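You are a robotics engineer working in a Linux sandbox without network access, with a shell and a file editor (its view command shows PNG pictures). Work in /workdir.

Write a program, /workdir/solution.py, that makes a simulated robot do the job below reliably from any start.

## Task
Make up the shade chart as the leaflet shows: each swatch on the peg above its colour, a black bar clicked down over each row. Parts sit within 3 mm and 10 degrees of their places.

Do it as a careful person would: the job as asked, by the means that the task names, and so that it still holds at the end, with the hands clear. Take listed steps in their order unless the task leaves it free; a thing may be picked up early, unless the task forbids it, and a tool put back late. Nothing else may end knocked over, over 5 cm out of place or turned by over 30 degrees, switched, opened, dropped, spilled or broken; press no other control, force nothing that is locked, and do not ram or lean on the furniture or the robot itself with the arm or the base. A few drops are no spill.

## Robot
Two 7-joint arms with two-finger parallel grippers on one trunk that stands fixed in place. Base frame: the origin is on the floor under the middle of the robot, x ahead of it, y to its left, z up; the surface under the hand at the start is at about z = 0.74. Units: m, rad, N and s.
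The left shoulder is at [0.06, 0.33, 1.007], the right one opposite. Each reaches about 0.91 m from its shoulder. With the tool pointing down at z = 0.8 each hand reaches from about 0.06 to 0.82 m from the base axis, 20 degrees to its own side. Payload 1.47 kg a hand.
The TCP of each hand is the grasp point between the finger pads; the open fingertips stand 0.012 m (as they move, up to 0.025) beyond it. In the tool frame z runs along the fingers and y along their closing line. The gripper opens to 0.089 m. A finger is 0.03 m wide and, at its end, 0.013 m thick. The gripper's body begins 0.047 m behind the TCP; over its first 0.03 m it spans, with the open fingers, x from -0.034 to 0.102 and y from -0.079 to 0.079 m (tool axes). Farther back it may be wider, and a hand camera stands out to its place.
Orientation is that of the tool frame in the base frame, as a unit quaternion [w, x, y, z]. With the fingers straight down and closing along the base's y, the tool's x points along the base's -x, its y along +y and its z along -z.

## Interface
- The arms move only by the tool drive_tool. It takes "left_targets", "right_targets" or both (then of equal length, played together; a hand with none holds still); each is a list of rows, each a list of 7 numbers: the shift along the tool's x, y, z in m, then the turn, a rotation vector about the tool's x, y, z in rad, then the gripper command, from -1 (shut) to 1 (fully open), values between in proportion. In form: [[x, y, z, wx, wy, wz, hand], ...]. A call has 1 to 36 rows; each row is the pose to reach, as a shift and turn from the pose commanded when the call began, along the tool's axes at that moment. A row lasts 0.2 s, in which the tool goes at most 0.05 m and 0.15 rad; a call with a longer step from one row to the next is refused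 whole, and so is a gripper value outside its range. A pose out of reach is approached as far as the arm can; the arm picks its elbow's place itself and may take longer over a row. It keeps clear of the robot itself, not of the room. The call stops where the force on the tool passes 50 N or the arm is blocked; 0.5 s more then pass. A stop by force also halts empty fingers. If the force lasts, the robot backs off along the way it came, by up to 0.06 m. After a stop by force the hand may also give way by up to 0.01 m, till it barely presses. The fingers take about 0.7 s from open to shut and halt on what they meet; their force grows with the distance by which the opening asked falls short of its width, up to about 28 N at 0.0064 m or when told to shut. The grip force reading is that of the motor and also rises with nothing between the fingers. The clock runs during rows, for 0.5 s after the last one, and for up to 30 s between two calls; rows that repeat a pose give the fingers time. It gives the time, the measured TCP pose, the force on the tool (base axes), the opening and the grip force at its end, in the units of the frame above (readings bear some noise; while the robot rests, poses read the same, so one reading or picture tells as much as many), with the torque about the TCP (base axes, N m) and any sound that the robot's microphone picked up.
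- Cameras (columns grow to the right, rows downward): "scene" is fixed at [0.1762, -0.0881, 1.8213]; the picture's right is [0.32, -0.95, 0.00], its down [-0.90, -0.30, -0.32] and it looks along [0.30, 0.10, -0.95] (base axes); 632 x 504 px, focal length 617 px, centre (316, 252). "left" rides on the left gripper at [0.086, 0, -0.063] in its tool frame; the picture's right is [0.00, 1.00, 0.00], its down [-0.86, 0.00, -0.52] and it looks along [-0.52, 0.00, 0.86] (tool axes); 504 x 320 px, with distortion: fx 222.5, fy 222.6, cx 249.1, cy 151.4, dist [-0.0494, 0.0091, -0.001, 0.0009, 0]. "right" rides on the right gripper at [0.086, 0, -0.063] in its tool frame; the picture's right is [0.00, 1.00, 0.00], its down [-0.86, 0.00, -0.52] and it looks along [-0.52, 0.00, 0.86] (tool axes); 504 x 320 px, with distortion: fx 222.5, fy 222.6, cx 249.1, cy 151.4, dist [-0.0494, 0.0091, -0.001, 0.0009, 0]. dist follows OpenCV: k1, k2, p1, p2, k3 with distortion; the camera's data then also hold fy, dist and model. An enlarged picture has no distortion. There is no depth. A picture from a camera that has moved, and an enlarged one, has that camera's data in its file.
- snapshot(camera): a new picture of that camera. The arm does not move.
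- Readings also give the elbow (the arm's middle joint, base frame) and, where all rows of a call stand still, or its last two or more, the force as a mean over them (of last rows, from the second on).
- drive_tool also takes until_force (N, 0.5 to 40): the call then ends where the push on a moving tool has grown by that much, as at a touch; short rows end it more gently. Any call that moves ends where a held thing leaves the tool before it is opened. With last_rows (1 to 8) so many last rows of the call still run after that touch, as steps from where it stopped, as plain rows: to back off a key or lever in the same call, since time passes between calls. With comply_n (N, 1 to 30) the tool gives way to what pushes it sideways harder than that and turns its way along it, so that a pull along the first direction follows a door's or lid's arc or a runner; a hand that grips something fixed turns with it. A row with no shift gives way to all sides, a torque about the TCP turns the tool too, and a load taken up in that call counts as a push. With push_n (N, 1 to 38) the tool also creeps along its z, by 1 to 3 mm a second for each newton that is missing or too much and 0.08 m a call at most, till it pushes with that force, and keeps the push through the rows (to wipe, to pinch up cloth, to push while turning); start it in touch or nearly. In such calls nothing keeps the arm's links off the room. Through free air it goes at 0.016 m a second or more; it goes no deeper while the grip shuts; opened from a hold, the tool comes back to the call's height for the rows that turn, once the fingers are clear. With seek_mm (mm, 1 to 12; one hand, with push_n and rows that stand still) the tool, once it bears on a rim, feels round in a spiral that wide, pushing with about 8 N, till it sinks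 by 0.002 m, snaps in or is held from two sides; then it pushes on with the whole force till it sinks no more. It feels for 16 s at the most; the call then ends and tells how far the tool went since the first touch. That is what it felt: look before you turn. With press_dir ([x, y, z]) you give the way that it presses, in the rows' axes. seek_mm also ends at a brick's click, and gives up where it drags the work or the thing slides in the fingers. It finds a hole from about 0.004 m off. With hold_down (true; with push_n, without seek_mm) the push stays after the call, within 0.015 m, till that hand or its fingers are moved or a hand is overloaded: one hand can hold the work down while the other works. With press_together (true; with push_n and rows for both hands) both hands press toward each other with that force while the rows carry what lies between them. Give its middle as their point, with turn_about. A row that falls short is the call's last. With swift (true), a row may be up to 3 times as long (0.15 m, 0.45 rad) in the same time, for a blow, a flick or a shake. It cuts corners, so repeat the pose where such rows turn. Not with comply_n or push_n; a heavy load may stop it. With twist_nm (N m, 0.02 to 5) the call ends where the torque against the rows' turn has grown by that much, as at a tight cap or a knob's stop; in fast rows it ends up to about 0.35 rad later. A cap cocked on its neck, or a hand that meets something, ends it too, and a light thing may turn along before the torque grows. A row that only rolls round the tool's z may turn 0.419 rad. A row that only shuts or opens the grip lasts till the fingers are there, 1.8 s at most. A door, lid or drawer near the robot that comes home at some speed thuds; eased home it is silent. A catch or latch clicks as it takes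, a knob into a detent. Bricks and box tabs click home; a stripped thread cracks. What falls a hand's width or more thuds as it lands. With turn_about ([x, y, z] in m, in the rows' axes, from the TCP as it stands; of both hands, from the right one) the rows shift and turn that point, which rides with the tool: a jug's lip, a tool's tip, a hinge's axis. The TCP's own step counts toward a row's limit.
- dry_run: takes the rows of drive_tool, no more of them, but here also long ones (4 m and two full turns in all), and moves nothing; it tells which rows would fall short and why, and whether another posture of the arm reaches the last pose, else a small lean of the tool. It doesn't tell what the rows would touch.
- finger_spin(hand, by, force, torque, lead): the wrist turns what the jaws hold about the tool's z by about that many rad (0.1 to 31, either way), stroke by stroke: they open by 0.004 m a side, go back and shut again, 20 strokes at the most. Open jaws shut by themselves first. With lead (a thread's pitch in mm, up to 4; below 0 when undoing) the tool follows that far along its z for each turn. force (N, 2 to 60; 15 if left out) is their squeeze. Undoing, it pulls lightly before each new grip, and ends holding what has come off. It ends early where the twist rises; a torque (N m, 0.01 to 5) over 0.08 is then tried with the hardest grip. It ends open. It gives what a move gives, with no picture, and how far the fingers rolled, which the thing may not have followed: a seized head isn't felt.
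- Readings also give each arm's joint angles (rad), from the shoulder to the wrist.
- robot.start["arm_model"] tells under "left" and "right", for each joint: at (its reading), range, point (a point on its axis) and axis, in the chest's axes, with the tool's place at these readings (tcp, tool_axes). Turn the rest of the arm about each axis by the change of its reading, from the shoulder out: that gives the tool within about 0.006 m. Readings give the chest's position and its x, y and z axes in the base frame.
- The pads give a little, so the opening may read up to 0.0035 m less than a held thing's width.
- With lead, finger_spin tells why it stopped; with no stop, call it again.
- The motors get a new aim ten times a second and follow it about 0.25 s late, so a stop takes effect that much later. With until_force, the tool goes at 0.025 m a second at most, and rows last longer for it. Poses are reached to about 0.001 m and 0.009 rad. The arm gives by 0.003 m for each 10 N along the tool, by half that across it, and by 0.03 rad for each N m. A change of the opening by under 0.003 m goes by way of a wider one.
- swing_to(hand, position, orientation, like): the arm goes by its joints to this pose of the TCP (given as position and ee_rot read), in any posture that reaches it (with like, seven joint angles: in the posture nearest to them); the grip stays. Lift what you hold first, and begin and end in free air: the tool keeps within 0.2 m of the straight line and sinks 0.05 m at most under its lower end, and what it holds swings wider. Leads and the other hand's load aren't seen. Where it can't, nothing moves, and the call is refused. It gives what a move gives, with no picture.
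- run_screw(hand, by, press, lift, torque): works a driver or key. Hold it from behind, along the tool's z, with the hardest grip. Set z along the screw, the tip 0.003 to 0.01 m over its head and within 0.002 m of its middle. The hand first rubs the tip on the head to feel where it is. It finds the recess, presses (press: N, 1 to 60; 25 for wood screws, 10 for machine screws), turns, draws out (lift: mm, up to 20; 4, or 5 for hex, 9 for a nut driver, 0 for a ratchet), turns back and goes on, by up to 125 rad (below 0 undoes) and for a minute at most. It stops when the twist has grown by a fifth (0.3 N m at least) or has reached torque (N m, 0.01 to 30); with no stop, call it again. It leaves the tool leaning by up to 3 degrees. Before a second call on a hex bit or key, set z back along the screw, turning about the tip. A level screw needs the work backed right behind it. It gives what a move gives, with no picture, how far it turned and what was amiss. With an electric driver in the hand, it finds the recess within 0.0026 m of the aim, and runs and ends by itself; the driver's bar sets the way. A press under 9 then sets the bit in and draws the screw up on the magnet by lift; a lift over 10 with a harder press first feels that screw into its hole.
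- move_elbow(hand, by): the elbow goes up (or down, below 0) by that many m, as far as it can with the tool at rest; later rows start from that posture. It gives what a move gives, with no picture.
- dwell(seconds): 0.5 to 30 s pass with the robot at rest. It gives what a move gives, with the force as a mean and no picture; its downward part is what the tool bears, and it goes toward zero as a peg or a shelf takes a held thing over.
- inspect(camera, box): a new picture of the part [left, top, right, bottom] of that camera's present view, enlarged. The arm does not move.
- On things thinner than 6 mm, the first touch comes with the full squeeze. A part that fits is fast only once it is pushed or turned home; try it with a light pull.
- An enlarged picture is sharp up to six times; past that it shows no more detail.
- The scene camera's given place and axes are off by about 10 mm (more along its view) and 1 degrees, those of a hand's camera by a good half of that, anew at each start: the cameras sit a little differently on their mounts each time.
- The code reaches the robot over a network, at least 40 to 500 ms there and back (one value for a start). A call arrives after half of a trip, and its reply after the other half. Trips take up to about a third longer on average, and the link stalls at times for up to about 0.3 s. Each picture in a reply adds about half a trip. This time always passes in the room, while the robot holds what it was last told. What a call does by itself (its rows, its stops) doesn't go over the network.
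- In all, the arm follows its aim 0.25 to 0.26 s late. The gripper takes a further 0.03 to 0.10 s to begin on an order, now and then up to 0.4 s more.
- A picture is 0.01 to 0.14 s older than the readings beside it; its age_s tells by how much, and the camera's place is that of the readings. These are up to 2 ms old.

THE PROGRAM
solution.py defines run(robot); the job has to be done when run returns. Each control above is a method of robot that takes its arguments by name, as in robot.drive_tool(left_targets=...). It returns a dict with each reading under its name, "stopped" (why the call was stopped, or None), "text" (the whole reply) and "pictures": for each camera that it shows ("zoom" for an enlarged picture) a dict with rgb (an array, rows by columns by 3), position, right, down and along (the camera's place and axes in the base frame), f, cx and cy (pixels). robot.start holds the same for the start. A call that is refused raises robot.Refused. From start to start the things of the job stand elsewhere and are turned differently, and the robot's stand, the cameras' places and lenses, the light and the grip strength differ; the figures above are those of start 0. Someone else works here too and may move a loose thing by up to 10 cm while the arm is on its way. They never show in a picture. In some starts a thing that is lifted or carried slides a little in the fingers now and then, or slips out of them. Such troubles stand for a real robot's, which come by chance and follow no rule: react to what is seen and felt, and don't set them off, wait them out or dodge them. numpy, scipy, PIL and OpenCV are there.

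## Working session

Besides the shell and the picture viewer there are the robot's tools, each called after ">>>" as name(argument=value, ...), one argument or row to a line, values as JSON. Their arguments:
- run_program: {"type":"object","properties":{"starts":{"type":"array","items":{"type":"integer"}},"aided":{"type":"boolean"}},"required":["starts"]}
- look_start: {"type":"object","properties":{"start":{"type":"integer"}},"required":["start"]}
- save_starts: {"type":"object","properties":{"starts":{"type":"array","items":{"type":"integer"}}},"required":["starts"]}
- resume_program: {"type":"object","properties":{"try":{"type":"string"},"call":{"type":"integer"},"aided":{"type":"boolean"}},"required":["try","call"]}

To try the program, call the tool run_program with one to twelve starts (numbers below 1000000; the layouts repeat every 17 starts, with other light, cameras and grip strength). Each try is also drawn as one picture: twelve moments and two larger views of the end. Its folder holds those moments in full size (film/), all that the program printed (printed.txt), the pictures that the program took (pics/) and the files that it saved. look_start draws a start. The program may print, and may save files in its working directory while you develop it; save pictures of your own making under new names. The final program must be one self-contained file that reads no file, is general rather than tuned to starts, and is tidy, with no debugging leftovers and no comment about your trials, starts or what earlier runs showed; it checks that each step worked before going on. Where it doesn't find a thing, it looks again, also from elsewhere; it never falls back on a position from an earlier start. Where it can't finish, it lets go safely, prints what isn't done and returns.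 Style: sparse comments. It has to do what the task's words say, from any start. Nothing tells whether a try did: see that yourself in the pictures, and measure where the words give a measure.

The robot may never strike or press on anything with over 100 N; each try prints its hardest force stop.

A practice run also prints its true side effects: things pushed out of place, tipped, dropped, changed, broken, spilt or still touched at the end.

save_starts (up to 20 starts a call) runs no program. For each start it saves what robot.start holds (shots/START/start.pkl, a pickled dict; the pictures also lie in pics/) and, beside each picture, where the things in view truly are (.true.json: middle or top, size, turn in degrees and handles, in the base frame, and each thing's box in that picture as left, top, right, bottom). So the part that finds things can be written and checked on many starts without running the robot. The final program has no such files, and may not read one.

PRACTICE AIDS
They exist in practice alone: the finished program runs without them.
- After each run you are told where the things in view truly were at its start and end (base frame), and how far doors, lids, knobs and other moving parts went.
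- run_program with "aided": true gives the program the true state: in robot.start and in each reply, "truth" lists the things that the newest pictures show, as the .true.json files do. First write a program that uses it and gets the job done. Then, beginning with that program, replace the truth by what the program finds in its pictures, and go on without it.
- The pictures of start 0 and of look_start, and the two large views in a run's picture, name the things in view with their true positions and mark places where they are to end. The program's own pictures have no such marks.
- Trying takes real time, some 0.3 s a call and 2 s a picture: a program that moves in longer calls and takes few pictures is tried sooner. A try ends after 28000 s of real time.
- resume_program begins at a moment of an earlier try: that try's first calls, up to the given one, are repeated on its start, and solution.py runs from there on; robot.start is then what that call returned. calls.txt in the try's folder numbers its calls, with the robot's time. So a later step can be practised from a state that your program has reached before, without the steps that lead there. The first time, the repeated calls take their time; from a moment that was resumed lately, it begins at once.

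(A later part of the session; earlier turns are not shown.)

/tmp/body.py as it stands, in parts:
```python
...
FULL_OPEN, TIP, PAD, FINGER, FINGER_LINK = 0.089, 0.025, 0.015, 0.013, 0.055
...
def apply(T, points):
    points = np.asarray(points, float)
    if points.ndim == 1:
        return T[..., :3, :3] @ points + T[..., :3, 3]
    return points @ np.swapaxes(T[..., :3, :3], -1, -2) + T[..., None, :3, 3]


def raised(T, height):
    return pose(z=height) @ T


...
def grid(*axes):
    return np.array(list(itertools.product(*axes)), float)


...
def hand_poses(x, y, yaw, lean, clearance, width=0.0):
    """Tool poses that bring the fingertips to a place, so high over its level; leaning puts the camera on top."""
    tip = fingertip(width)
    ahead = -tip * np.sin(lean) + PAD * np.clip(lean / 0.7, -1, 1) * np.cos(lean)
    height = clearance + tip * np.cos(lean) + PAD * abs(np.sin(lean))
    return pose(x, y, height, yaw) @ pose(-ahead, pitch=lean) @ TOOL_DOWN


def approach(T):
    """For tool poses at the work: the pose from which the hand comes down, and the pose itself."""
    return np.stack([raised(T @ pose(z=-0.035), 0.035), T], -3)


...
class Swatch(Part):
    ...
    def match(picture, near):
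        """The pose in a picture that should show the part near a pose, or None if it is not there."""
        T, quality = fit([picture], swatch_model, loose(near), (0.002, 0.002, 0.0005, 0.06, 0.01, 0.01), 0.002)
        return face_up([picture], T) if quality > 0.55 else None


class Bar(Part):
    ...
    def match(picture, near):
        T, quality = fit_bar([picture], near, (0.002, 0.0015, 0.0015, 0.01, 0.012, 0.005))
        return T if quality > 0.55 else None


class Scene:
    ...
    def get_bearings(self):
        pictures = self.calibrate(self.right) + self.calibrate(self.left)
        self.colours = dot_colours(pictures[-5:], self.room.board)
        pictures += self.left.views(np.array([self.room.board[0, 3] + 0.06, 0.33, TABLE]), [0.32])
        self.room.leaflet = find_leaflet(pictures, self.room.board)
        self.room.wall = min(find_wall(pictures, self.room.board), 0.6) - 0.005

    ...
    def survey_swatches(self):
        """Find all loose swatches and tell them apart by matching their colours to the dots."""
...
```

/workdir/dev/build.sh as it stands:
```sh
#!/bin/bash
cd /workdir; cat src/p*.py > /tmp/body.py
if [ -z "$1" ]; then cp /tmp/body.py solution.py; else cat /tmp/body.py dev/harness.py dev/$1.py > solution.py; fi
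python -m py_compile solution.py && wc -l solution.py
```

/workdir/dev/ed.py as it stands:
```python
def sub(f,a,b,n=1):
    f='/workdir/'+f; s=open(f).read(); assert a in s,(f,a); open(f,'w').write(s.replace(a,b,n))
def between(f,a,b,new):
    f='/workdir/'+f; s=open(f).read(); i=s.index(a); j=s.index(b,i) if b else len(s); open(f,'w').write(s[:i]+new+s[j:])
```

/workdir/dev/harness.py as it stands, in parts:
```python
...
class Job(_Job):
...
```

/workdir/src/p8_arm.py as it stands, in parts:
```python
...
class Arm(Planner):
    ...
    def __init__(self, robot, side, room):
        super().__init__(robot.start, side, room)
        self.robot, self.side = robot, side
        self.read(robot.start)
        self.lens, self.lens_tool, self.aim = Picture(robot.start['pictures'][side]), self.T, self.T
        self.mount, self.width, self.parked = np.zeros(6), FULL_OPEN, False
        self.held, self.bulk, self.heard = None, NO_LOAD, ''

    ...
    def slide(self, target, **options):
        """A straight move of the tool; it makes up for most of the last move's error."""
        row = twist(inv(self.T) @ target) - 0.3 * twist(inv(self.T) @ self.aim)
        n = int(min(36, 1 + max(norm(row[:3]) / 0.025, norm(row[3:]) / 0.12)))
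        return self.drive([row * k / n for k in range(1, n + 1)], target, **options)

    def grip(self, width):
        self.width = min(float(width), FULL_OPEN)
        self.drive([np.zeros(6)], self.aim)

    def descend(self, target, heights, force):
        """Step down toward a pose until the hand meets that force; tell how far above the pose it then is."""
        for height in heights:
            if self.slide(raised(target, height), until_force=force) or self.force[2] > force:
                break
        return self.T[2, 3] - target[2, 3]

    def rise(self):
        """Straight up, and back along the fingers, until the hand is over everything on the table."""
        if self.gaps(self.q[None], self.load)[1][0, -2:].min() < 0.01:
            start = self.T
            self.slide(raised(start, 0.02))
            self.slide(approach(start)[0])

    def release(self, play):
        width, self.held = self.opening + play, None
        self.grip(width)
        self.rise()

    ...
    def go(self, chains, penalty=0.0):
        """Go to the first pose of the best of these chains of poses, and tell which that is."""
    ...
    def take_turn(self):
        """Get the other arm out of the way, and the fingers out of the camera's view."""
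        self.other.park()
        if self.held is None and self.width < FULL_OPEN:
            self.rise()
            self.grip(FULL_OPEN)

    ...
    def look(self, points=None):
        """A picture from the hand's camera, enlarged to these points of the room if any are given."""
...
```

```bash
cd /workdir; grep -v "match<review\|follow_board\|fit examine" runs/026_start36/debug.txt | awk -F'[][ ]' '$2>=160 && $2<=200' | cut -c1-420; echo; grep -v "match<review\|follow_board\|fit examine" runs/026_start42/debug.txt | awk -F'[][ ]' '$2>=775 && $2<=810' | cut -c1-420; grep -c "passed its limit" runs/02[3-6]*/debug.txt
```

```text
[169 p50] surveyed swatch 3:[0.688 0.001 0.754] swatch 4:[0.766 0.278 0.74 ] swatch 5:[0.559 0.244 0.74 ] swatch 6:[0.656 0.46  0.74 ] swatch 7:[0.735 0.225 0.74 ] swatch 8:[0.658 0.124 0.74 ] swatch 9:[0.426 0.291 0.74 ] swatch 10:[0.625 0.318 0.74 ] swatch 11:[0.58  0.374 0.74 ] swatch 12:[0.474 0.29  0.74 ]
[169 p50] --- done False
[169 p50] === swatch 3 effort 4 t=337.1
[169 p50] handle swatch 3 to_seat True at [0.6877 0.0014 0.754 ] up [0. 0. 1.]
[175 p53] examined swatch 3 at [0.6878 0.0027 0.7548] up [0.0472 0.1177 0.9919] done False true beige d [0.3 0.4 1.3] yaw -0.1 tilt 7
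[175 p53] chose left shift least penalty 10.0
[179 p54]   fit match<pick_up q 0.83 shift [ 0.1 -0.1  0.1] [0.1 0.2 0.4] true beige d [0.1 0.7 1.1] yaw -0.5 tilt 7
[184 p54]   descend descend to -0.3 F [ 0.4  0.  -0.1] off [ 0.5 -0.1] heard: thud
[185 p54] NOTE drive_tool ['drive', 'grip', 'pick_up'] ['stopped in row 1 (left hand): the force on the tool passed its limit at 50 N (the readings are from after the stop); the commanded pose is now the measured one'] stopped in row 1 (left hand): the force on the tool passed its limit at 50 N (the readings are from after the stop); the commanded pose is now the measured one
[185 p54] picked left shift opening 0.02 held [-11.5 -23.6  31.6] lean 23 cam side 0.0
[185 p54] set_down
[188 p54] FORCED DROP swing [0.6119 0.127  0.8408]
[190 p54] TROUBLE in set_down Lost forced
[190 p54] let_go
[191 p54] --- done False
[191 p54] === swatch 3 effort 7 t=379.3
[191 p54] survey leads [array([0.6121, 0.127 ])]
[191 p54] review

[780 p203] surveyed swatch 9:[0.63  0.049 0.74 ] swatch 10:[0.865 0.374 0.74 ] swatch 11:[0.785 0.165 0.74 ] swatch 12:[0.581 0.31  0.74 ]
[780 p203] --- done False
[780 p203] === swatch 9 effort 4 t=1611.8
[780 p203] handle swatch 9 to_seat True at [0.63   0.0494 0.74  ] up [0. 0. 1.]
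[786 p206] examined swatch 9 at [0.6286 0.0496 0.7404] up [0.013  0.0138 0.9998] done False true purple d [ 0.5  0.  -0.1] yaw -0.9 tilt 0
[786 p206] chose left shift least penalty 9.1
[790 p207]   fit match<pick_up q 0.91 shift [ 0.3  0.2 -0.5] [-0.5 -0.1 -0.6] true purple d [ 0.2 -0.4  0.4] yaw -0.4 tilt 0
[795 p207]   descend descend to 0.3 F [-0.6  0.3 -0.1] off [-0.2 -0.6] 
[796 p207] NOTE drive_tool ['drive', 'grip', 'pick_up'] ['stopped in row 1 (left hand): the force on the tool passed its limit at 50 N (the readings are from after the stop); the commanded pose is now the measured one'] stopped in row 1 (left hand): the force on the tool passed its limit at 50 N (the readings are from after the stop); the commanded pose is now the measured one
[796 p207] picked left shift opening 0.02 held [  5.4 -23.4  32.9] lean 13 cam side -0.0
[796 p207] set_down
[804 p207]   descend descend to -0.8 F [ 0.4  0.2 -0.6] off [0.3 0.3] 
[807 p207] --- done False
[807 p207] === swatch 9 effort 5 t=1651.0
[807 p207] survey leads [array([0.6086, 0.0927])]
[807 p207] review
runs/023_start0/debug.txt:1
runs/023_start11/debug.txt:0
runs/023_start14/debug.txt:0
runs/023_start5/debug.txt:0
runs/023_start7/debug.txt:0
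runs/023_start9/debug.txt:0
runs/025_start18/debug.txt:0
runs/025_start20/debug.txt:0
runs/025_start21/debug.txt:0
runs/025_start23/debug.txt:0
runs/025_start29/debug.txt:0
runs/025_start30/debug.txt:0
runs/025_start32/debug.txt:0
runs/025_start33/debug.txt:0
runs/026_start34/debug.txt:0
runs/026_start36/debug.txt:1
runs/026_start39/debug.txt:0
runs/026_start42/debug.txt:1
runs/026_start45/debug.txt:0
runs/026_start48/debug.txt:0
```

```bash
cd /workdir; cat > solution.py <<'E'
import numpy as np, cv2
def run(robot):
    s = robot.start
    print(s['left_position'], s['left_opening'], s['left_ee_rot'])
    ims = [robot.snapshot(camera='left')['pictures']['left']['rgb']]
    for w in (0.066, 0.058, 0.05, 0.042, 0.034, 0.026, 0.018, 0):
        if w > s['left_opening'] - 0.003: continue
        r = robot.drive_tool(left_targets=[[0, 0, 0, 0, 0, 0, 2 * w / 0.089 - 1]])
        print(w, r['left_opening'], r['left_contact_force'], r['left_gripper_force'], r['left_position'], r['stopped'])
        ims.append(robot.snapshot(camera='left')['pictures']['left']['rgb'])
        if r['stopped']: break
    ims += [0 * ims[0]] * (-len(ims) % 3)
    cv2.imwrite('seq.png', np.vstack([np.hstack(ims[k:k + 3]) for k in range(0, len(ims), 3)])[..., ::-1])
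E
```

```text
(no output)
```

>>> resume_program(
  try="026_start36",
  call=184,
  aided=true,
)

```text
start 36: the program ran to its end; ended at 375 s after 17 calls; force stops 0; side effects: shade board is still touched; shade brown is still touched; picture: runs/027_start36/film.png
truly, at the start (base frame, m): shade board middle [0.581, -0.05, 0.759], turned -89.0 degrees; black swatch middle [0.5, 0.154, 0.746], turned 159.0 degrees; brown swatch middle [0.577, 0.171, 0.746], turned -180.0 degrees; beige swatch middle [0.452, 0.393, 0.746], turned 72.0 degrees; white swatch middle [0.79, 0.277, 0.746], turned 89.0 degrees; red swatch middle [0.582, 0.247, 0.746], turned 95.0 degrees; orange swatch middle [0.648, 0.439, 0.746], turned -23.0 degrees; yellow swatch middle [0.728, 0.204, 0.746], turned -18.0 degrees; pink swatch middle [0.681, 0.12, 0.746], turned 78.0 degrees; purple swatch middle [0.415, 0.271, 0.746], turned -28.0 degrees; blue swatch middle [0.603, 0.314, 0.746], turned -78.0 degrees; green swatch middle [0.559, 0.383, 0.746], turned -112.0 degrees; grey swatch middle [0.481, 0.269, 0.746], turned 17.0 degrees; clamp bar middle [0.593, -0.308, 0.754], turned 177.0 degrees; clamp bar middle [0.597, -0.26, 0.754], turned -5.0 degrees; clamp bar middle [0.631, -0.396, 0.744], turned 4.0 degrees
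truly, at the end (base frame, m): shade board middle [0.571, -0.051, 0.759], turned -89.0 degrees; black swatch middle [0.651, 0.02, 0.76], turned -89.0 degrees; brown swatch middle [0.652, -0.029, 0.76], turned -81.0 degrees; beige swatch middle [0.624, 0.037, 0.758], turned 104.0 degrees; white swatch middle [0.79, 0.277, 0.746], turned 89.0 degrees; orange swatch middle [0.648, 0.439, 0.746], turned -23.0 degrees; yellow swatch middle [0.728, 0.204, 0.746], turned -18.0 degrees; pink swatch middle [0.681, 0.12, 0.746], turned 78.0 degrees; blue swatch middle [0.603, 0.314, 0.746], turned -78.0 degrees; green swatch middle [0.559, 0.383, 0.746], turned -112.0 degrees; clamp bar middle [0.593, -0.308, 0.754], turned 177.0 degrees; clamp bar middle [0.597, -0.26, 0.754], turned -5.0 degrees; clamp bar middle [0.631, -0.396, 0.744], turned 4.0 degrees; shade chart leaflet middle [0.934, -0.07, 0.873], turned -87.0 degrees; bar rest middle [0.597, -0.26, 0.745], turned -5.0 degrees; teal lotion carton middle [0.58, -0.495, 0.749], turned -2.0 degrees
[0.6646, -0.0022, 0.7812] 0.0776 [0.13, 0.743, -0.64, 0.147]
0.066 0.0656 [0.3, 0.5, -0.1] 0.1 [0.6645, -0.0022, 0.7808] None
0.058 0.0583 [2.3, -0.7, 0.6] 1.4 [0.6654, -0.0024, 0.7816] None
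0.05 0.0517 [5.0, -0.6, 1.6] 2.9 [0.6676, -0.0015, 0.7824] None
0.042 0.0424 [2.2, 0.5, 1.8] 1.5 [0.6665, -0.0009, 0.782] None
0.034 0.036 [6.6, 1.6, 1.5] 3.0 [0.6682, -0.0, 0.7828] None
0.026 0.0274 [7.6, 1.9, 1.9] 4.2 [0.6695, 0.0011, 0.7831] None
0.018 0.0196 [7.5, 1.9, 1.3] 3.4 [0.6696, 0.0013, 0.7833] None
0 0.0201 [7.7, 2.0, 0.8] 21.9 [0.6698, 0.0014, 0.7833] None
```

View /workdir/runs/027_start36/seq.png

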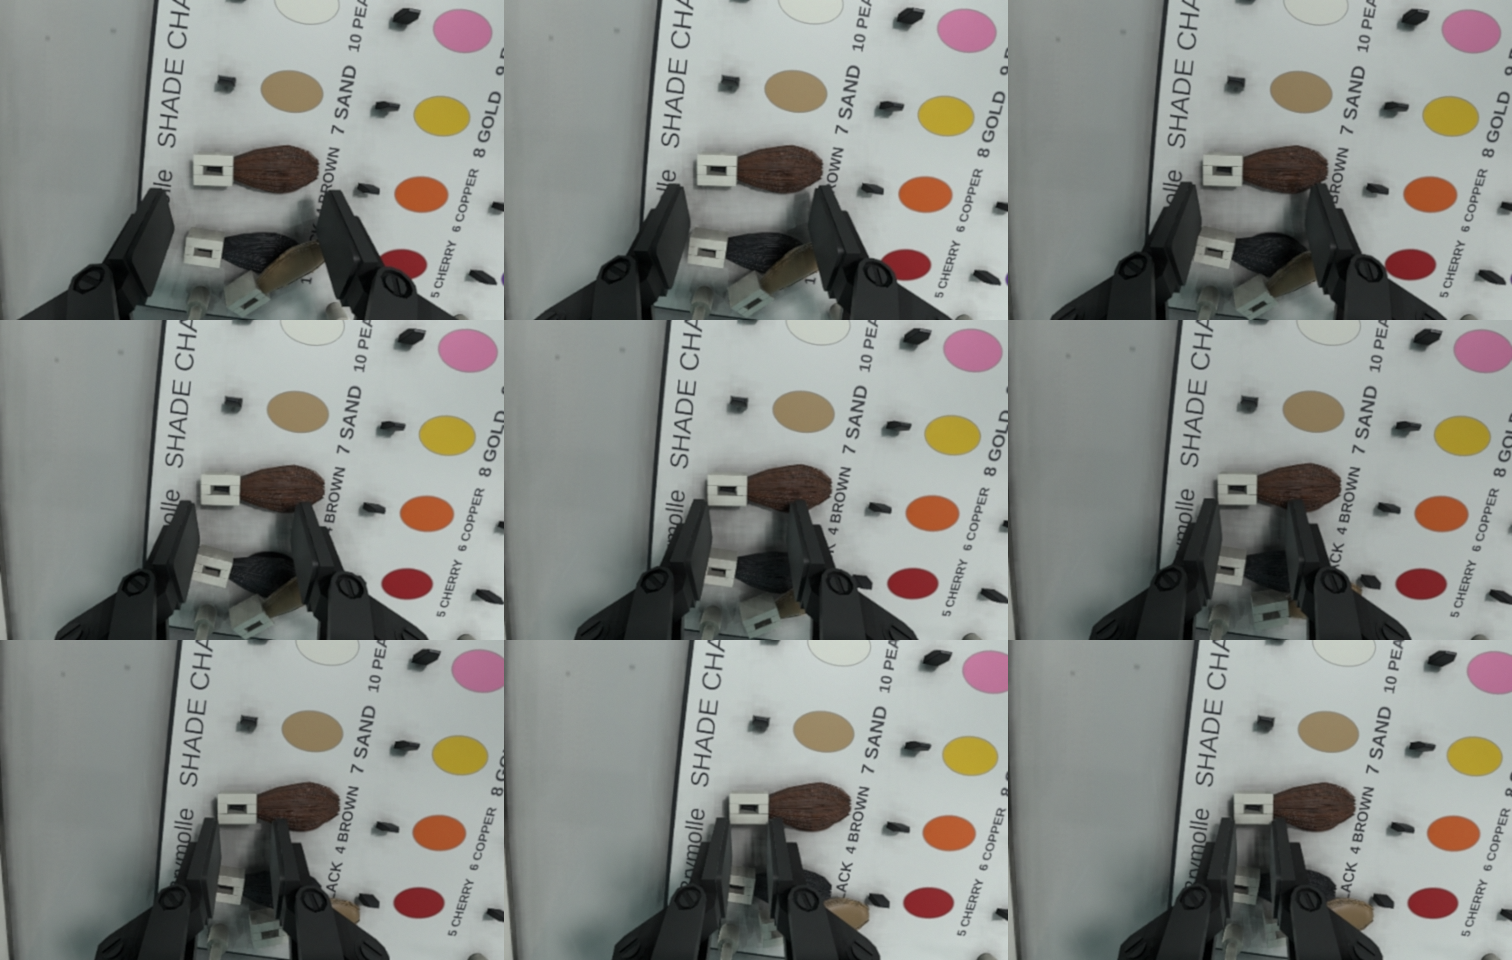

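>>> resume_program(
  try="026_start42",
  call=795,
  aided=true,
)

```text
start 42: the program ran to its end; ended at 1640 s after 17 calls; force stops 0; side effects: none; picture: runs/028_start42/film.png
truly, at the start (base frame, m): shade board middle [0.726, -0.091, 0.759], turned -90.0 degrees; black swatch middle [0.923, 0.234, 0.746], turned 136.0 degrees; brown swatch middle [0.672, 0.134, 0.746], turned -155.0 degrees; beige swatch middle [0.532, 0.182, 0.746], turned 167.0 degrees; white swatch middle [0.829, 0.088, 0.746], turned -67.0 degrees; red swatch middle [0.616, 0.409, 0.746], turned 36.0 degrees; orange swatch middle [0.701, 0.3, 0.746], turned -35.0 degrees; yellow swatch middle [0.739, 0.221, 0.746], turned -76.0 degrees; pink swatch middle [0.551, 0.082, 0.746], turned 71.0 degrees; purple swatch middle [0.614, 0.238, 0.746], turned 144.0 degrees; blue swatch middle [0.887, 0.368, 0.746], turned 77.0 degrees; green swatch middle [0.807, 0.167, 0.746], turned 93.0 degrees; grey swatch middle [0.566, 0.326, 0.746], turned -135.0 degrees; clamp bar middle [0.733, -0.265, 0.754], turned 2.0 degrees; clamp bar middle [0.713, -0.44, 0.744], turned -165.0 degrees; clamp bar middle [0.736, -0.349, 0.754], turned 2.0 degrees
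truly, at the end (base frame, m): shade board middle [0.726, -0.091, 0.759], turned -90.0 degrees; black swatch middle [0.807, -0.022, 0.76], turned -91.0 degrees; brown swatch middle [0.801, -0.068, 0.765], turned -92.0 degrees; beige swatch middle [0.731, -0.056, 0.758], turned 87.0 degrees; white swatch middle [0.708, 0.099, 0.746], turned -111.0 degrees; red swatch middle [0.72, -0.023, 0.76], turned -90.0 degrees; orange swatch middle [0.713, -0.079, 0.76], turned -92.0 degrees; yellow swatch middle [0.721, -0.114, 0.76], turned -90.0 degrees; pink swatch middle [0.689, -0.049, 0.764], turned -152.0 degrees; purple swatch middle [0.597, 0.129, 0.744], turned 82.0 degrees; blue swatch middle [0.887, 0.368, 0.746], turned 77.0 degrees; green swatch middle [0.807, 0.167, 0.746], turned 93.0 degrees; grey swatch middle [0.566, 0.326, 0.746], turned -135.0 degrees; clamp bar middle [0.733, -0.265, 0.754], turned 2.0 degrees; clamp bar middle [0.713, -0.44, 0.744], turned -165.0 degrees; clamp bar middle [0.736, -0.349, 0.754], turned 2.0 degrees
[0.6054, 0.0511, 0.7642] 0.0786 [0.084, -0.692, 0.712, 0.083]
0.066 0.0655 [0.5, -0.7, -0.6] 0.1 [0.6056, 0.0511, 0.7644] None
0.058 0.0575 [-0.2, 0.5, 0.0] 0.1 [0.6056, 0.0511, 0.7645] None
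0.05 0.0497 [1.8, 0.1, 3.0] 0.1 [0.6062, 0.0508, 0.7658] None
0.042 0.0417 [0.4, 0.1, 4.3] 0.2 [0.6053, 0.0509, 0.7666] None
0.034 0.0321 [-0.1, 0.2, 6.0] 1.0 [0.605, 0.05, 0.7677] None
0.026 0.0257 [-0.7, -0.2, 5.5] 0.0 [0.6055, 0.0502, 0.7679] None
0.018 0.0183 [2.7, -0.5, 4.5] 0.1 [0.6066, 0.0507, 0.7679] None
0 0.0 [-2.5, 0.0, 6.0] 22.5 [0.605, 0.0506, 0.7672] None
```

```bash
cd /workdir; grep -B4 -A3 "passed its limit" runs/023_start0/debug.txt | cut -c1-300
```

```text
[647 p134]   descend click_down to -0.1 F [-0.8  0.2  1.6] off [0.4 0.1] heard: snap
[655 p134]   descend click_down to -0.0 F [-0.3  0.1  0.9] off [-0.1 -0.1] heard: snap
[659 p135]   fit follow_board<board_stays q 0.98 shift [-0.2  0.4  0. ] [0. 0. 0.] true shade d [ 1.7 -1.   0. ] yaw 0.4 tilt 0
[668 p135]   descend click_down to -0.0 F [ 0.3 -0.7  2.1] off [ 0.7 -0.8] heard: snap
[679 p135] NOTE drive_tool ['slide', 'descend', 'click_down'] ['stopped in row 1 (right hand): the force on the tool passed its limit at 50 N (the readings are from after the stop); the commanded pose is now the measured one'] stopped in row 1 (right hand): the force on the tool passed its limit at 
[679 p135]   descend click_down to -0.0 F [-0.7 -1.3  1.5] off [0.8 0.1] heard: snap
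[681 p135] --- done True
```

```bash
cd /workdir; export OPENBLAS_NUM_THREADS=1; cat > dev/x2.py <<'E'
from ed import *
between('src/p8_arm.py', "    def descend(self", "    def release(self", '''    def descend(self, target, heights, force):
        """Step down toward a pose until the hand meets that force; tell how far above the pose it then is."""
        if self.perch is None:
            self.perch = self.T
        for height in heights:
            if self.slide(raised(target, height), until_force=force) or self.force[2] > force:
                break
        return self.T[2, 3] - target[2, 3]

    def rise(self):
        """Straight up off the work, then back to where the hand came down from."""
        if self.perch is not None:
            self.slide(raised(self.T, min(0.02, self.perch[2, 3] - self.T[2, 3])))
            self.slide(self.perch)
            self.perch = None

''')
sub('src/p8_arm.py', "self.mount, self.width, self.parked = np.zeros(6), FULL_OPEN, False", "self.mount, self.width, self.parked, self.perch = np.zeros(6), FULL_OPEN, False, None")
E
cat dev/ed.py; cd dev && python x2.py; cd ..; sed -n 55,80p src/p8_arm.py
cat > dev/e12.py <<'E'

def experiment(robot):
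    job = Job(robot); job.get_bearings(); job.survey_swatches(); arm = job.left; ims = []
    for sw, (clear, step, width) in zip(job.swatches, [(0.002, 0.008, 0.066), (0.002, 0.008, 0), (0.002, 1, 0), (0.004, 0.008, 0)]):
        arm.take_turn()
        yaw, lean = grid((np.pi / 2, -np.pi / 2), (0, 0.2, 0.4)).T
        poses = hand_poses(-0.023, 0, yaw, lean, clear, width)
        k = arm.go(approach(sw.T @ poses), 3 * lean)
        T = sw.match(arm.look(apply(sw.T, sw.points)), sw.T)
        arm.grip(0.078)
        arm.descend(T @ poses[k], (0.02, 0.008, 0.003, 0), 3)
        print('case', clear, step, width, lean[k])
        for w in [*np.arange(0.07, 0.008, -step), 0]:
            arm.grip(w); print('  ', round(w, 3), arm.opening, arm.force, round((arm.T[2, 3] - (T @ poses[k])[2, 3]) * 1000, 1), robot.last['left_gripper_force'], robot.last['stopped'])
            if step < 1 and round(w, 3) in (0.054, 0.038, 0.022): ims.append(arm.look(apply(T, sw.points)).data['rgb'])
        ims.append(arm.look(apply(T, sw.points)).data['rgb'])
        arm.slide(raised(arm.T, 0.01)); print('   lifted', arm.opening, [t['centre'] for t in robot.snapshot(camera='left')['truth'] if 'swatch' in t['name'] and t['centre'][2] > 0.748])
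        arm.slide(raised(arm.T, -0.01)); arm.release(0.012)
    ims = [cv2.resize(i, (400, 254), interpolation=cv2.INTER_AREA) for i in ims]; ims += [0 * ims[0]] * (-len(ims) % 4)
    cv2.imwrite('seq.png', np.vstack([np.hstack(ims[k:k + 4]) for k in range(0, len(ims), 4)])[..., ::-1])
E
dev/build.sh e12
```

```text
def sub(f,a,b,n=1):
    f='/workdir/'+f; s=open(f).read(); assert a in s,(f,a); open(f,'w').write(s.replace(a,b,n))
def between(f,a,b,new):
    f='/workdir/'+f; s=open(f).read(); i=s.index(a); j=s.index(b,i) if b else len(s); open(f,'w').write(s[:i]+new+s[j:])
        self.drive([np.zeros(6)], self.aim)

    def descend(self, target, heights, force):
        """Step down toward a pose until the hand meets that force; tell how far above the pose it then is."""
        if self.perch is None:
            self.perch = self.T
        for height in heights:
            if self.slide(raised(target, height), until_force=force) or self.force[2] > force:
                break
        return self.T[2, 3] - target[2, 3]

    def rise(self):
        """Straight up off the work, then back to where the hand came down from."""
        if self.perch is not None:
            self.slide(raised(self.T, min(0.02, self.perch[2, 3] - self.T[2, 3])))
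            self.slide(self.perch)
            self.perch = None

    def release(self, play):
        width, self.held = self.opening + play, None
        self.grip(width)
        self.rise()

    def swing(self, goal):
        """In stages where the load would tip far in one go."""
        up = self.linkage.forward(np.linspace(self.q, goal, 20))[0][:, 2, :3]
1639 solution.py
```

>>> run_program(
  starts=[2],
  aided=true,
)

```text
start 2: the program ran to its end; ended at 226 s after 108 calls; force stops 0; side effects: none; picture: runs/029_start2/film.png
truly, at the start (base frame, m): shade board middle [0.581, -0.05, 0.759], turned -89.0 degrees; black swatch middle [0.5, 0.154, 0.746], turned 159.0 degrees; brown swatch middle [0.577, 0.171, 0.746], turned -179.0 degrees; beige swatch middle [0.452, 0.393, 0.746], turned 72.0 degrees; white swatch middle [0.79, 0.277, 0.746], turned 89.0 degrees; red swatch middle [0.582, 0.247, 0.746], turned 95.0 degrees; orange swatch middle [0.648, 0.439, 0.746], turned -23.0 degrees; yellow swatch middle [0.728, 0.204, 0.746], turned -18.0 degrees; pink swatch middle [0.681, 0.12, 0.746], turned 78.0 degrees; purple swatch middle [0.415, 0.271, 0.746], turned -28.0 degrees; blue swatch middle [0.603, 0.314, 0.746], turned -78.0 degrees; green swatch middle [0.559, 0.383, 0.746], turned -112.0 degrees; grey swatch middle [0.481, 0.27, 0.746], turned 17.0 degrees; clamp bar middle [0.593, -0.308, 0.754], turned 177.0 degrees; clamp bar middle [0.597, -0.259, 0.754], turned -5.0 degrees; clamp bar middle [0.631, -0.396, 0.744], turned 4.0 degrees
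truly, at the end (base frame, m): shade board middle [0.581, -0.05, 0.759], turned -89.0 degrees; black swatch middle [0.5, 0.155, 0.746], turned 159.0 degrees; brown swatch middle [0.579, 0.194, 0.746], turned -180.0 degrees; beige swatch middle [0.476, 0.389, 0.746], turned 73.0 degrees; white swatch middle [0.79, 0.277, 0.746], turned 89.0 degrees; red swatch middle [0.582, 0.247, 0.746], turned 95.0 degrees; orange swatch middle [0.648, 0.439, 0.746], turned -23.0 degrees; yellow swatch middle [0.728, 0.204, 0.746], turned -18.0 degrees; pink swatch middle [0.681, 0.12, 0.746], turned 78.0 degrees; purple swatch middle [0.415, 0.271, 0.746], turned -28.0 degrees; blue swatch middle [0.603, 0.314, 0.746], turned -78.0 degrees; green swatch middle [0.559, 0.383, 0.746], turned -112.0 degrees; grey swatch middle [0.481, 0.27, 0.746], turned 17.0 degrees; clamp bar middle [0.593, -0.308, 0.754], turned 177.0 degrees; clamp bar middle [0.597, -0.259, 0.754], turned -5.0 degrees; clamp bar middle [0.631, -0.396, 0.744], turned 4.0 degrees
case 0.002 0.008 0.066 0.0
   0.07 0.0699 [0.  0.1 0. ] 0.2 0.0 None
   0.062 0.0659 [1.5 0.  0.2] 0.3 14.0 None
   0.054 0.0659 [-0.1  1.   1.6] 0.4 26.7 None
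   0.046 0.0659 [-0.3  0.4 -0.3] 0.4 26.5 None
   0.038 0.0659 [-0.4  0.2 -1.1] 0.4 26.3 None
   0.03 0.0659 [ 0.1  0.  -0.2] 0.4 27.7 None
   0.022 0.0659 [ 0.  -0.1  1. ] 0.4 27.5 None
   0.014 0.0659 [ 0.2  0.  -0.8] 0.4 27.1 None
   0 0.0659 [-1.5 -0.4  0.6] 0.4 27.2 None
   lifted 0.0659 [[0.5, 0.156, 0.756]]
case 0.002 0.008 0 0.0
   0.07 0.0702 [-1.2  0.2  0.2] -0.1 0.0 None
   0.062 0.0619 [-1.   0.2  0.2] 0.0 0.0 None
   0.054 0.054 [-0.2 -0.8  3.2] 1.1 0.8 None
   0.046 0.0469 [ 0.1 -1.1  7.2] 3.2 3.0 None
   0.038 0.0418 [-0.3 -2.6  9.7] 5.5 15.4 None
   0.03 0.032 [ 1.2 -5.1 11.1] 7.3 16.1 None
   0.022 0.0251 [ 0.2 -5.2 10.1] 7.5 16.0 None
   0.014 0.0198 [-1.9 -0.2 12.9] 6.9 22.5 None
   0 0.0198 [-0.6 -2.  11.6] 6.9 22.5 None
   lifted 0.0198 [[0.577, 0.194, 0.751]]
case 0.002 1 0 0.0
   0.07 0.0698 [-0.5  0.5 -0.1] -0.6 0.0 None
   0 0.0369 [-7.   0.5 16.5] 5.8 26.1 None
   lifted 0.0 []
Traceback (most recent call last):
  File "solution.py", line 1613, in run
    (experiment if 'experiment' in globals() else _run)(SPY)
    ~~~~~~~~~~~~~~~~~~~~~~~~~~~~~~~~~~~~~~~~~~~~~~~~~~~^^^^^
  File "solution.py", line 1627, in experiment
    k = arm.go(approach(sw.T @ poses), 3 * lean)
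  File "solution.py", line 954, in go
    raise NoWay(f'the {self.side} arm cannot get there')
<run_path>.NoWay: the left arm cannot get there

t 226.0 cpu 80 calls 108 pics 32 effort 0 0 0 0 0 0 0 0 0 0 0 0 0 0 0 []
```

```bash
cd /workdir; grep -v "match<review\|follow_board\|fit examine" runs/026_start45/debug.txt | awk -F'[][ ]' '$2>=78 && $2<=150' | cut -c1-330; echo; grep -B6 -A6 "TROUBLE in set_down NoWay" runs/026_start36/debug.txt runs/026_start48/debug.txt | cut -c1-330; cat dev/fake.py | head -80
```

```text
[82 p32] examined swatch 1 at [0.6552 0.0128 0.7666] up [ 0.1234  0.0078 -0.9923] done False true black d [ 0.3  0.9 -0.2] yaw -179.2 tilt 172
[82 p32] chose left turn least penalty 0.3
[84 p33]   fit match<pick_up q 0.96 shift [-0.6  0.5 -0.2] [ 0.1 -0.6  0.3] true black d [0.9 0.5 0.2] yaw -178.9 tilt 172
[89 p33]   descend descend to -0.3 F [-0.3 -0.3  1.2] off [-0.5 -0.3] heard: thud
[90 p33] picked left turn opening 0.0158 held [-7.  -0.  19.2] lean 68 cam side -0.3
[90 p33] set_down
[92 p33] TROUBLE in set_down NoWay the left arm cannot get there
[92 p33] let_go
[92 p33] set_down
[94 p33] TROUBLE in set_down NoWay the left arm cannot get there
[98 p33]   descend descend to -110.8 F [-0.3  0.2  1.3] off [1.1 0.6] heard: thud
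[101 p33] --- done False
[101 p33] === swatch 1 effort 8 t=230.9
[101 p33] survey leads [array([0.6531, 0.0923])]
[101 p33] review
[118 p41] surveyed swatch 1:[0.653 0.078 0.752] swatch 2:[0.585 0.099 0.74 ] swatch 3:[0.483 0.436 0.74 ] swatch 4:[0.664 0.249 0.74 ] swatch 5:[0.66  0.369 0.74 ] swatch 6:[0.495 0.094 0.74 ] swatch 7:[0.612 0.178 0.74 ] swatch 8:[0.869 0.186 0.74 ] swatch 9:[0.484 0.225 0.74 ] swatch 10:[0.546 0.405 0.74 ] swatch 11:[0.815 0.1
[118 p41] --- done False
[118 p41] === swatch 1 effort 9 t=269.3
[118 p41] handle swatch 1 to_seat True at [0.6528 0.0775 0.752 ] up [ 0.  0. -1.]
[124 p44] examined swatch 1 at [0.6536 0.078  0.7515] up [ 0.1253  0.031  -0.9916] done False true black d [-0.8  0.5 -1.4] yaw -178.8 tilt 172
[124 p44] chose left turn least penalty 0.5
[128 p45]   fit match<pick_up q 0.96 shift [-1.8 -0.5 -0.5] [ 0.2 -0.8 -0.1] true black d [ 1.1  1.  -0.6] yaw -178.9 tilt 172
[133 p45]   descend descend to -0.3 F [-0.6  0.   0.5] off [-0.   0.4] heard: thud
[134 p45] picked left turn opening 0.0158 held [-7.8 -0.  19.2] lean 62 cam side -0.4
[134 p45] set_down
[146 p45]   descend descend to 1.4 F [ 0.2 -0.1  0.9] off [0.6 0.1] heard: thud
[149 p45] --- done False
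[149 p45] === swatch 1 effort 10 t=317.0
[149 p45] survey leads [array([0.7023, 0.1058])]
[149 p45] review

runs/026_start36/debug.txt-[660 p169] examined swatch 11 at [0.5827 0.1648 0.7532] up [ 0.112   0.0044 -0.9937] done False true green d [0.7 0.4 0.8] yaw -179.2 tilt 172
runs/026_start36/debug.txt-[660 p169] chose left turn least penalty 0.0
runs/026_start36/debug.txt-[664 p170]   fit match<pick_up q 0.98 shift [-0.7  0.1  0.1] [ 0.  -0.3 -0.2] true green d [1.4 0.3 0.8] yaw -179.3 tilt 172
runs/026_start36/debug.txt-[669 p170]   descend descend to 0.2 F [ 1.4 -0.2 -0.2] off [ 0.4 -0.2] 
runs/026_start36/debug.txt-[670 p170] picked left turn opening 0.0161 held [-7.2 -0.  19.7] lean 68 cam side -0.3
runs/026_start36/debug.txt-[670 p170] set_down
runs/026_start36/debug.txt:[672 p170] TROUBLE in set_down NoWay the left arm cannot get there
runs/026_start36/debug.txt-[672 p170] let_go
runs/026_start36/debug.txt-[672 p170] set_down
runs/026_start36/debug.txt:[674 p170] TROUBLE in set_down NoWay the left arm cannot get there
runs/026_start36/debug.txt-[678 p170]   descend descend to -96.3 F [ 0.4 -0.6  1.1] off [-0.5  0.2] 
runs/026_start36/debug.txt-[681 p170] --- done False
runs/026_start36/debug.txt-[681 p170] === swatch 11 effort 9 t=1189.0
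runs/026_start36/debug.txt-[681 p170] survey leads [array([0.6019, 0.2431])]
runs/026_start36/debug.txt-[681 p170] review
runs/026_start36/debug.txt-[684 p171]   fit follow_board<look_at_board q 0.99 shift [ 0.1 -0.2  0. ] [0. 0. 0.] true shade d [0.8 0.7 0. ] yaw 0.3 tilt 0
--
runs/026_start48/debug.txt-[590 p164] examined swatch 6 at [0.5154 0.235  0.7526] up [ 0.1025  0.0139 -0.9946] done False true orange d [0.6 0.2 0.4] yaw 180.0 tilt 172
runs/026_start48/debug.txt-[590 p164] chose right turn least penalty 0.0
runs/026_start48/debug.txt-[596 p165]   fit match<pick_up q 0.97 shift [0.9 0.4 0.2] [ 0.   0.  -0.2] true orange d [-0.2 -0.3  0.2] yaw 179.7 tilt 172
runs/026_start48/debug.txt-[601 p165]   descend descend to 0.5 F [ 0.3 -0.5 -1.1] off [0.1 0.1] 
runs/026_start48/debug.txt-[602 p165] picked right turn opening 0.0161 held [-6.7 -0.  19.5] lean 68 cam side -0.3
runs/026_start48/debug.txt-[602 p165] set_down
runs/026_start48/debug.txt:[604 p165] TROUBLE in set_down NoWay the right arm cannot get there
runs/026_start48/debug.txt-[604 p165] let_go
runs/026_start48/debug.txt-[604 p165] set_down
runs/026_start48/debug.txt:[606 p165] TROUBLE in set_down NoWay the right arm cannot get there
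runs/026_start48/debug.txt-[610 p165]   descend descend to -95.3 F [-0.2 -0.1  0.4] off [0.  0.3] 
runs/026_start48/debug.txt-[613 p165] --- done False
runs/026_start48/debug.txt-[613 p165] === swatch 6 effort 9 t=1258.1
runs/026_start48/debug.txt-[613 p165] survey leads [array([0.4327, 0.2332])]
runs/026_start48/debug.txt-[613 p165] review
runs/026_start48/debug.txt-[617 p166]   fit follow_board<look_at_board q 1.00 shift [-0.2  0.   0. ] [ 0.  0. -0.] true shade d [ 0.1 -0.4  0. ] yaw 0.1 tilt 0
exec(open('/workdir/dev/load.py').read())
ROOMS=pickle.load(open('/workdir/dev/rooms.pkl','rb'))
class R:
    Refused=KeyError
    def __init__(s,k): s.start=start(k)
OUT=[]
class FArm(Arm):
    def swing(s,q): s.q=q; s.T=s.linkage.forward(q[None])[0][0]; s.parked=False; s.n=getattr(s,'n',0)+1
    def slide(s,T,**k):
        q=s.q[None]; a=s.T
        for u in np.linspace(0,1,6)[1:]:
            M=T.copy(); M[:3,3]=a[:3,3]*(1-u)+u*T[:3,3]; q,g=s.linkage.converge(q,M[None])
        s.q=q[0]; s.T=T; s.parked=False
        gp=s.gaps(q,NO_LOAD)[1][0]+s.MARGINS
        if not g[0] or gp[:5].min()<0.005: OUT.append(f'slide bad {g} {gp.round(3)}')
        return False
    def grip(s,w):
        s.width=s.opening=w
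        if w==0: s.opening=s.expect
    def descend(s,T,h,f):
        s.force=np.zeros(3); s.slide(raised(T,0.02)); s.slide(T); s.heard='snap snap'; return 0
    def look(s,p=None): return None
class FJob(Job):
    def __init__(s,k,drops=0,seed=0):
        s.robot=R(k); s.random=np.random.default_rng(seed); t,bars=truth(k); s.tried=[]
        s.room=Room(ROOMS[k][1]+float(0),true_board(t['shade board']),ROOMS[k][0])
        s.arms=s.left,s.right=FArm(s.robot,'left',s.room),FArm(s.robot,'right',s.room); s.left.other,s.right.other=s.right,s.left
        s.swatches=[Swatch(f'swatch {k + 1}', pose(*peg)) for k, peg in enumerate(PEGS)]
        s.bars=[Bar(f'bar {k + 1}', pose(x, 0, POST_SHOULDER, np.pi / 2)) for k, x in enumerate(ROWS)]
        s.parts=s.swatches+s.bars; s.leads=[]; s.drops=drops
        for p,n in zip(s.swatches,NAMES): p.real=true_swatch(t[n+' swatch']); p.real[2,3]=TABLE
        for p,b in zip(s.bars,s.random.permutation(bars)): p.real=pose(*b['centre'],np.radians(b['yaw']))@pose(z=-0.0045)
        for p in s.parts: p.match=lambda pic,T:T
        s.table_points=[apply(p.real,SWATCH_POINTS) for p in s.swatches]
    def get_bearings(s):
        s.left.park(); s.right.park()
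    def survey(s,part):
        for p in (s.bars if isinstance(part,Bar) else s.swatches):
            if not p.done: p.T=p.real
    def examine(s,p):
        m=apply(p.T,p.points.mean(0)); s.nearer_arm(m).views(m,[0.18]*3,0.045)
    def board_stays(s,a,p): return True
    def measure_hold(s,a,p): pass
    def choose_grip(s,part,to_seat):
        arm,grips,pen,plays=super().choose_grip(part,to_seat)
        c=pen+arm.postures(approach(part.T@grips.poses))[1]; k=c.argmin(); arm.expect=grips.widths[k]
        OUT.append(f"{part.name[0]}{part.name.split()[1]}{arm.side[0].upper()}{'' if grips.use=='seat' else '-'+grips.use}:{c[k]:.1f}"+('' if plays[k]>0.01 else f'/p{plays[k]*1000:.0f}'))
        return arm,grips,pen,plays
    def put_on(s,arm,part):
        if s.random.random()<s.drops:
            for _ in range(200):
                B=s.room.board; xy=apply(B,(s.random.uniform(-.17,.17),s.random.uniform(-.15,.2),0))[:2]
                T=pose(*xy,TABLE+BOARD[2]*(s.room.off_board(np.r_[xy,0.75])<0),s.random.uniform(0,7))
                if isinstance(part,Swatch) and s.random.random()<0.6: T=T@resting(pose(pitch=-0.14)@TURNED_OVER,part.points)
                P=apply(T,part.points); O=s.obstacles(part)
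                if cdist(P[:,:2],O[:,:2]).min()>0.004: break
            else: T=raised(T,0.013)
            part.real=T; arm.held=None; OUT.append('DROP'+'f'*int(T[2,2]<0)); raise Lost('slip')
        super().put_on(arm,part)
    def set_down(s,arm,part):
        place=super().set_down(arm,part)
        part.real=pose(*place[:2,3],TABLE,heading(place))@(pose() if place[2,2]>0 else resting(pose(pitch=-0.14)@TURNED_OVER,part.points)@pose(-0.025))
        OUT.append('down'); return place
    def let_go(s,part):
        e=sys.exception()
        if str(e)!='slip': OUT.append(f'[{e}]')
        super().let_go(part)
if __name__=='__main__':
    drops=float(sys.argv[1])
    for k in map(int,sys.argv[2:]):
        OUT.clear(); t0=time.time(); j=FJob(k,drops,k)
        try: j.carry_out()
        except Trouble as e: OUT.append(f'FAILED {e}')
        print(k,'%.0fs'%(time.time()-t0),'swings',sum(getattr(a,'n',0) for a in j.arms),' '.join(OUT),flush=True)
```

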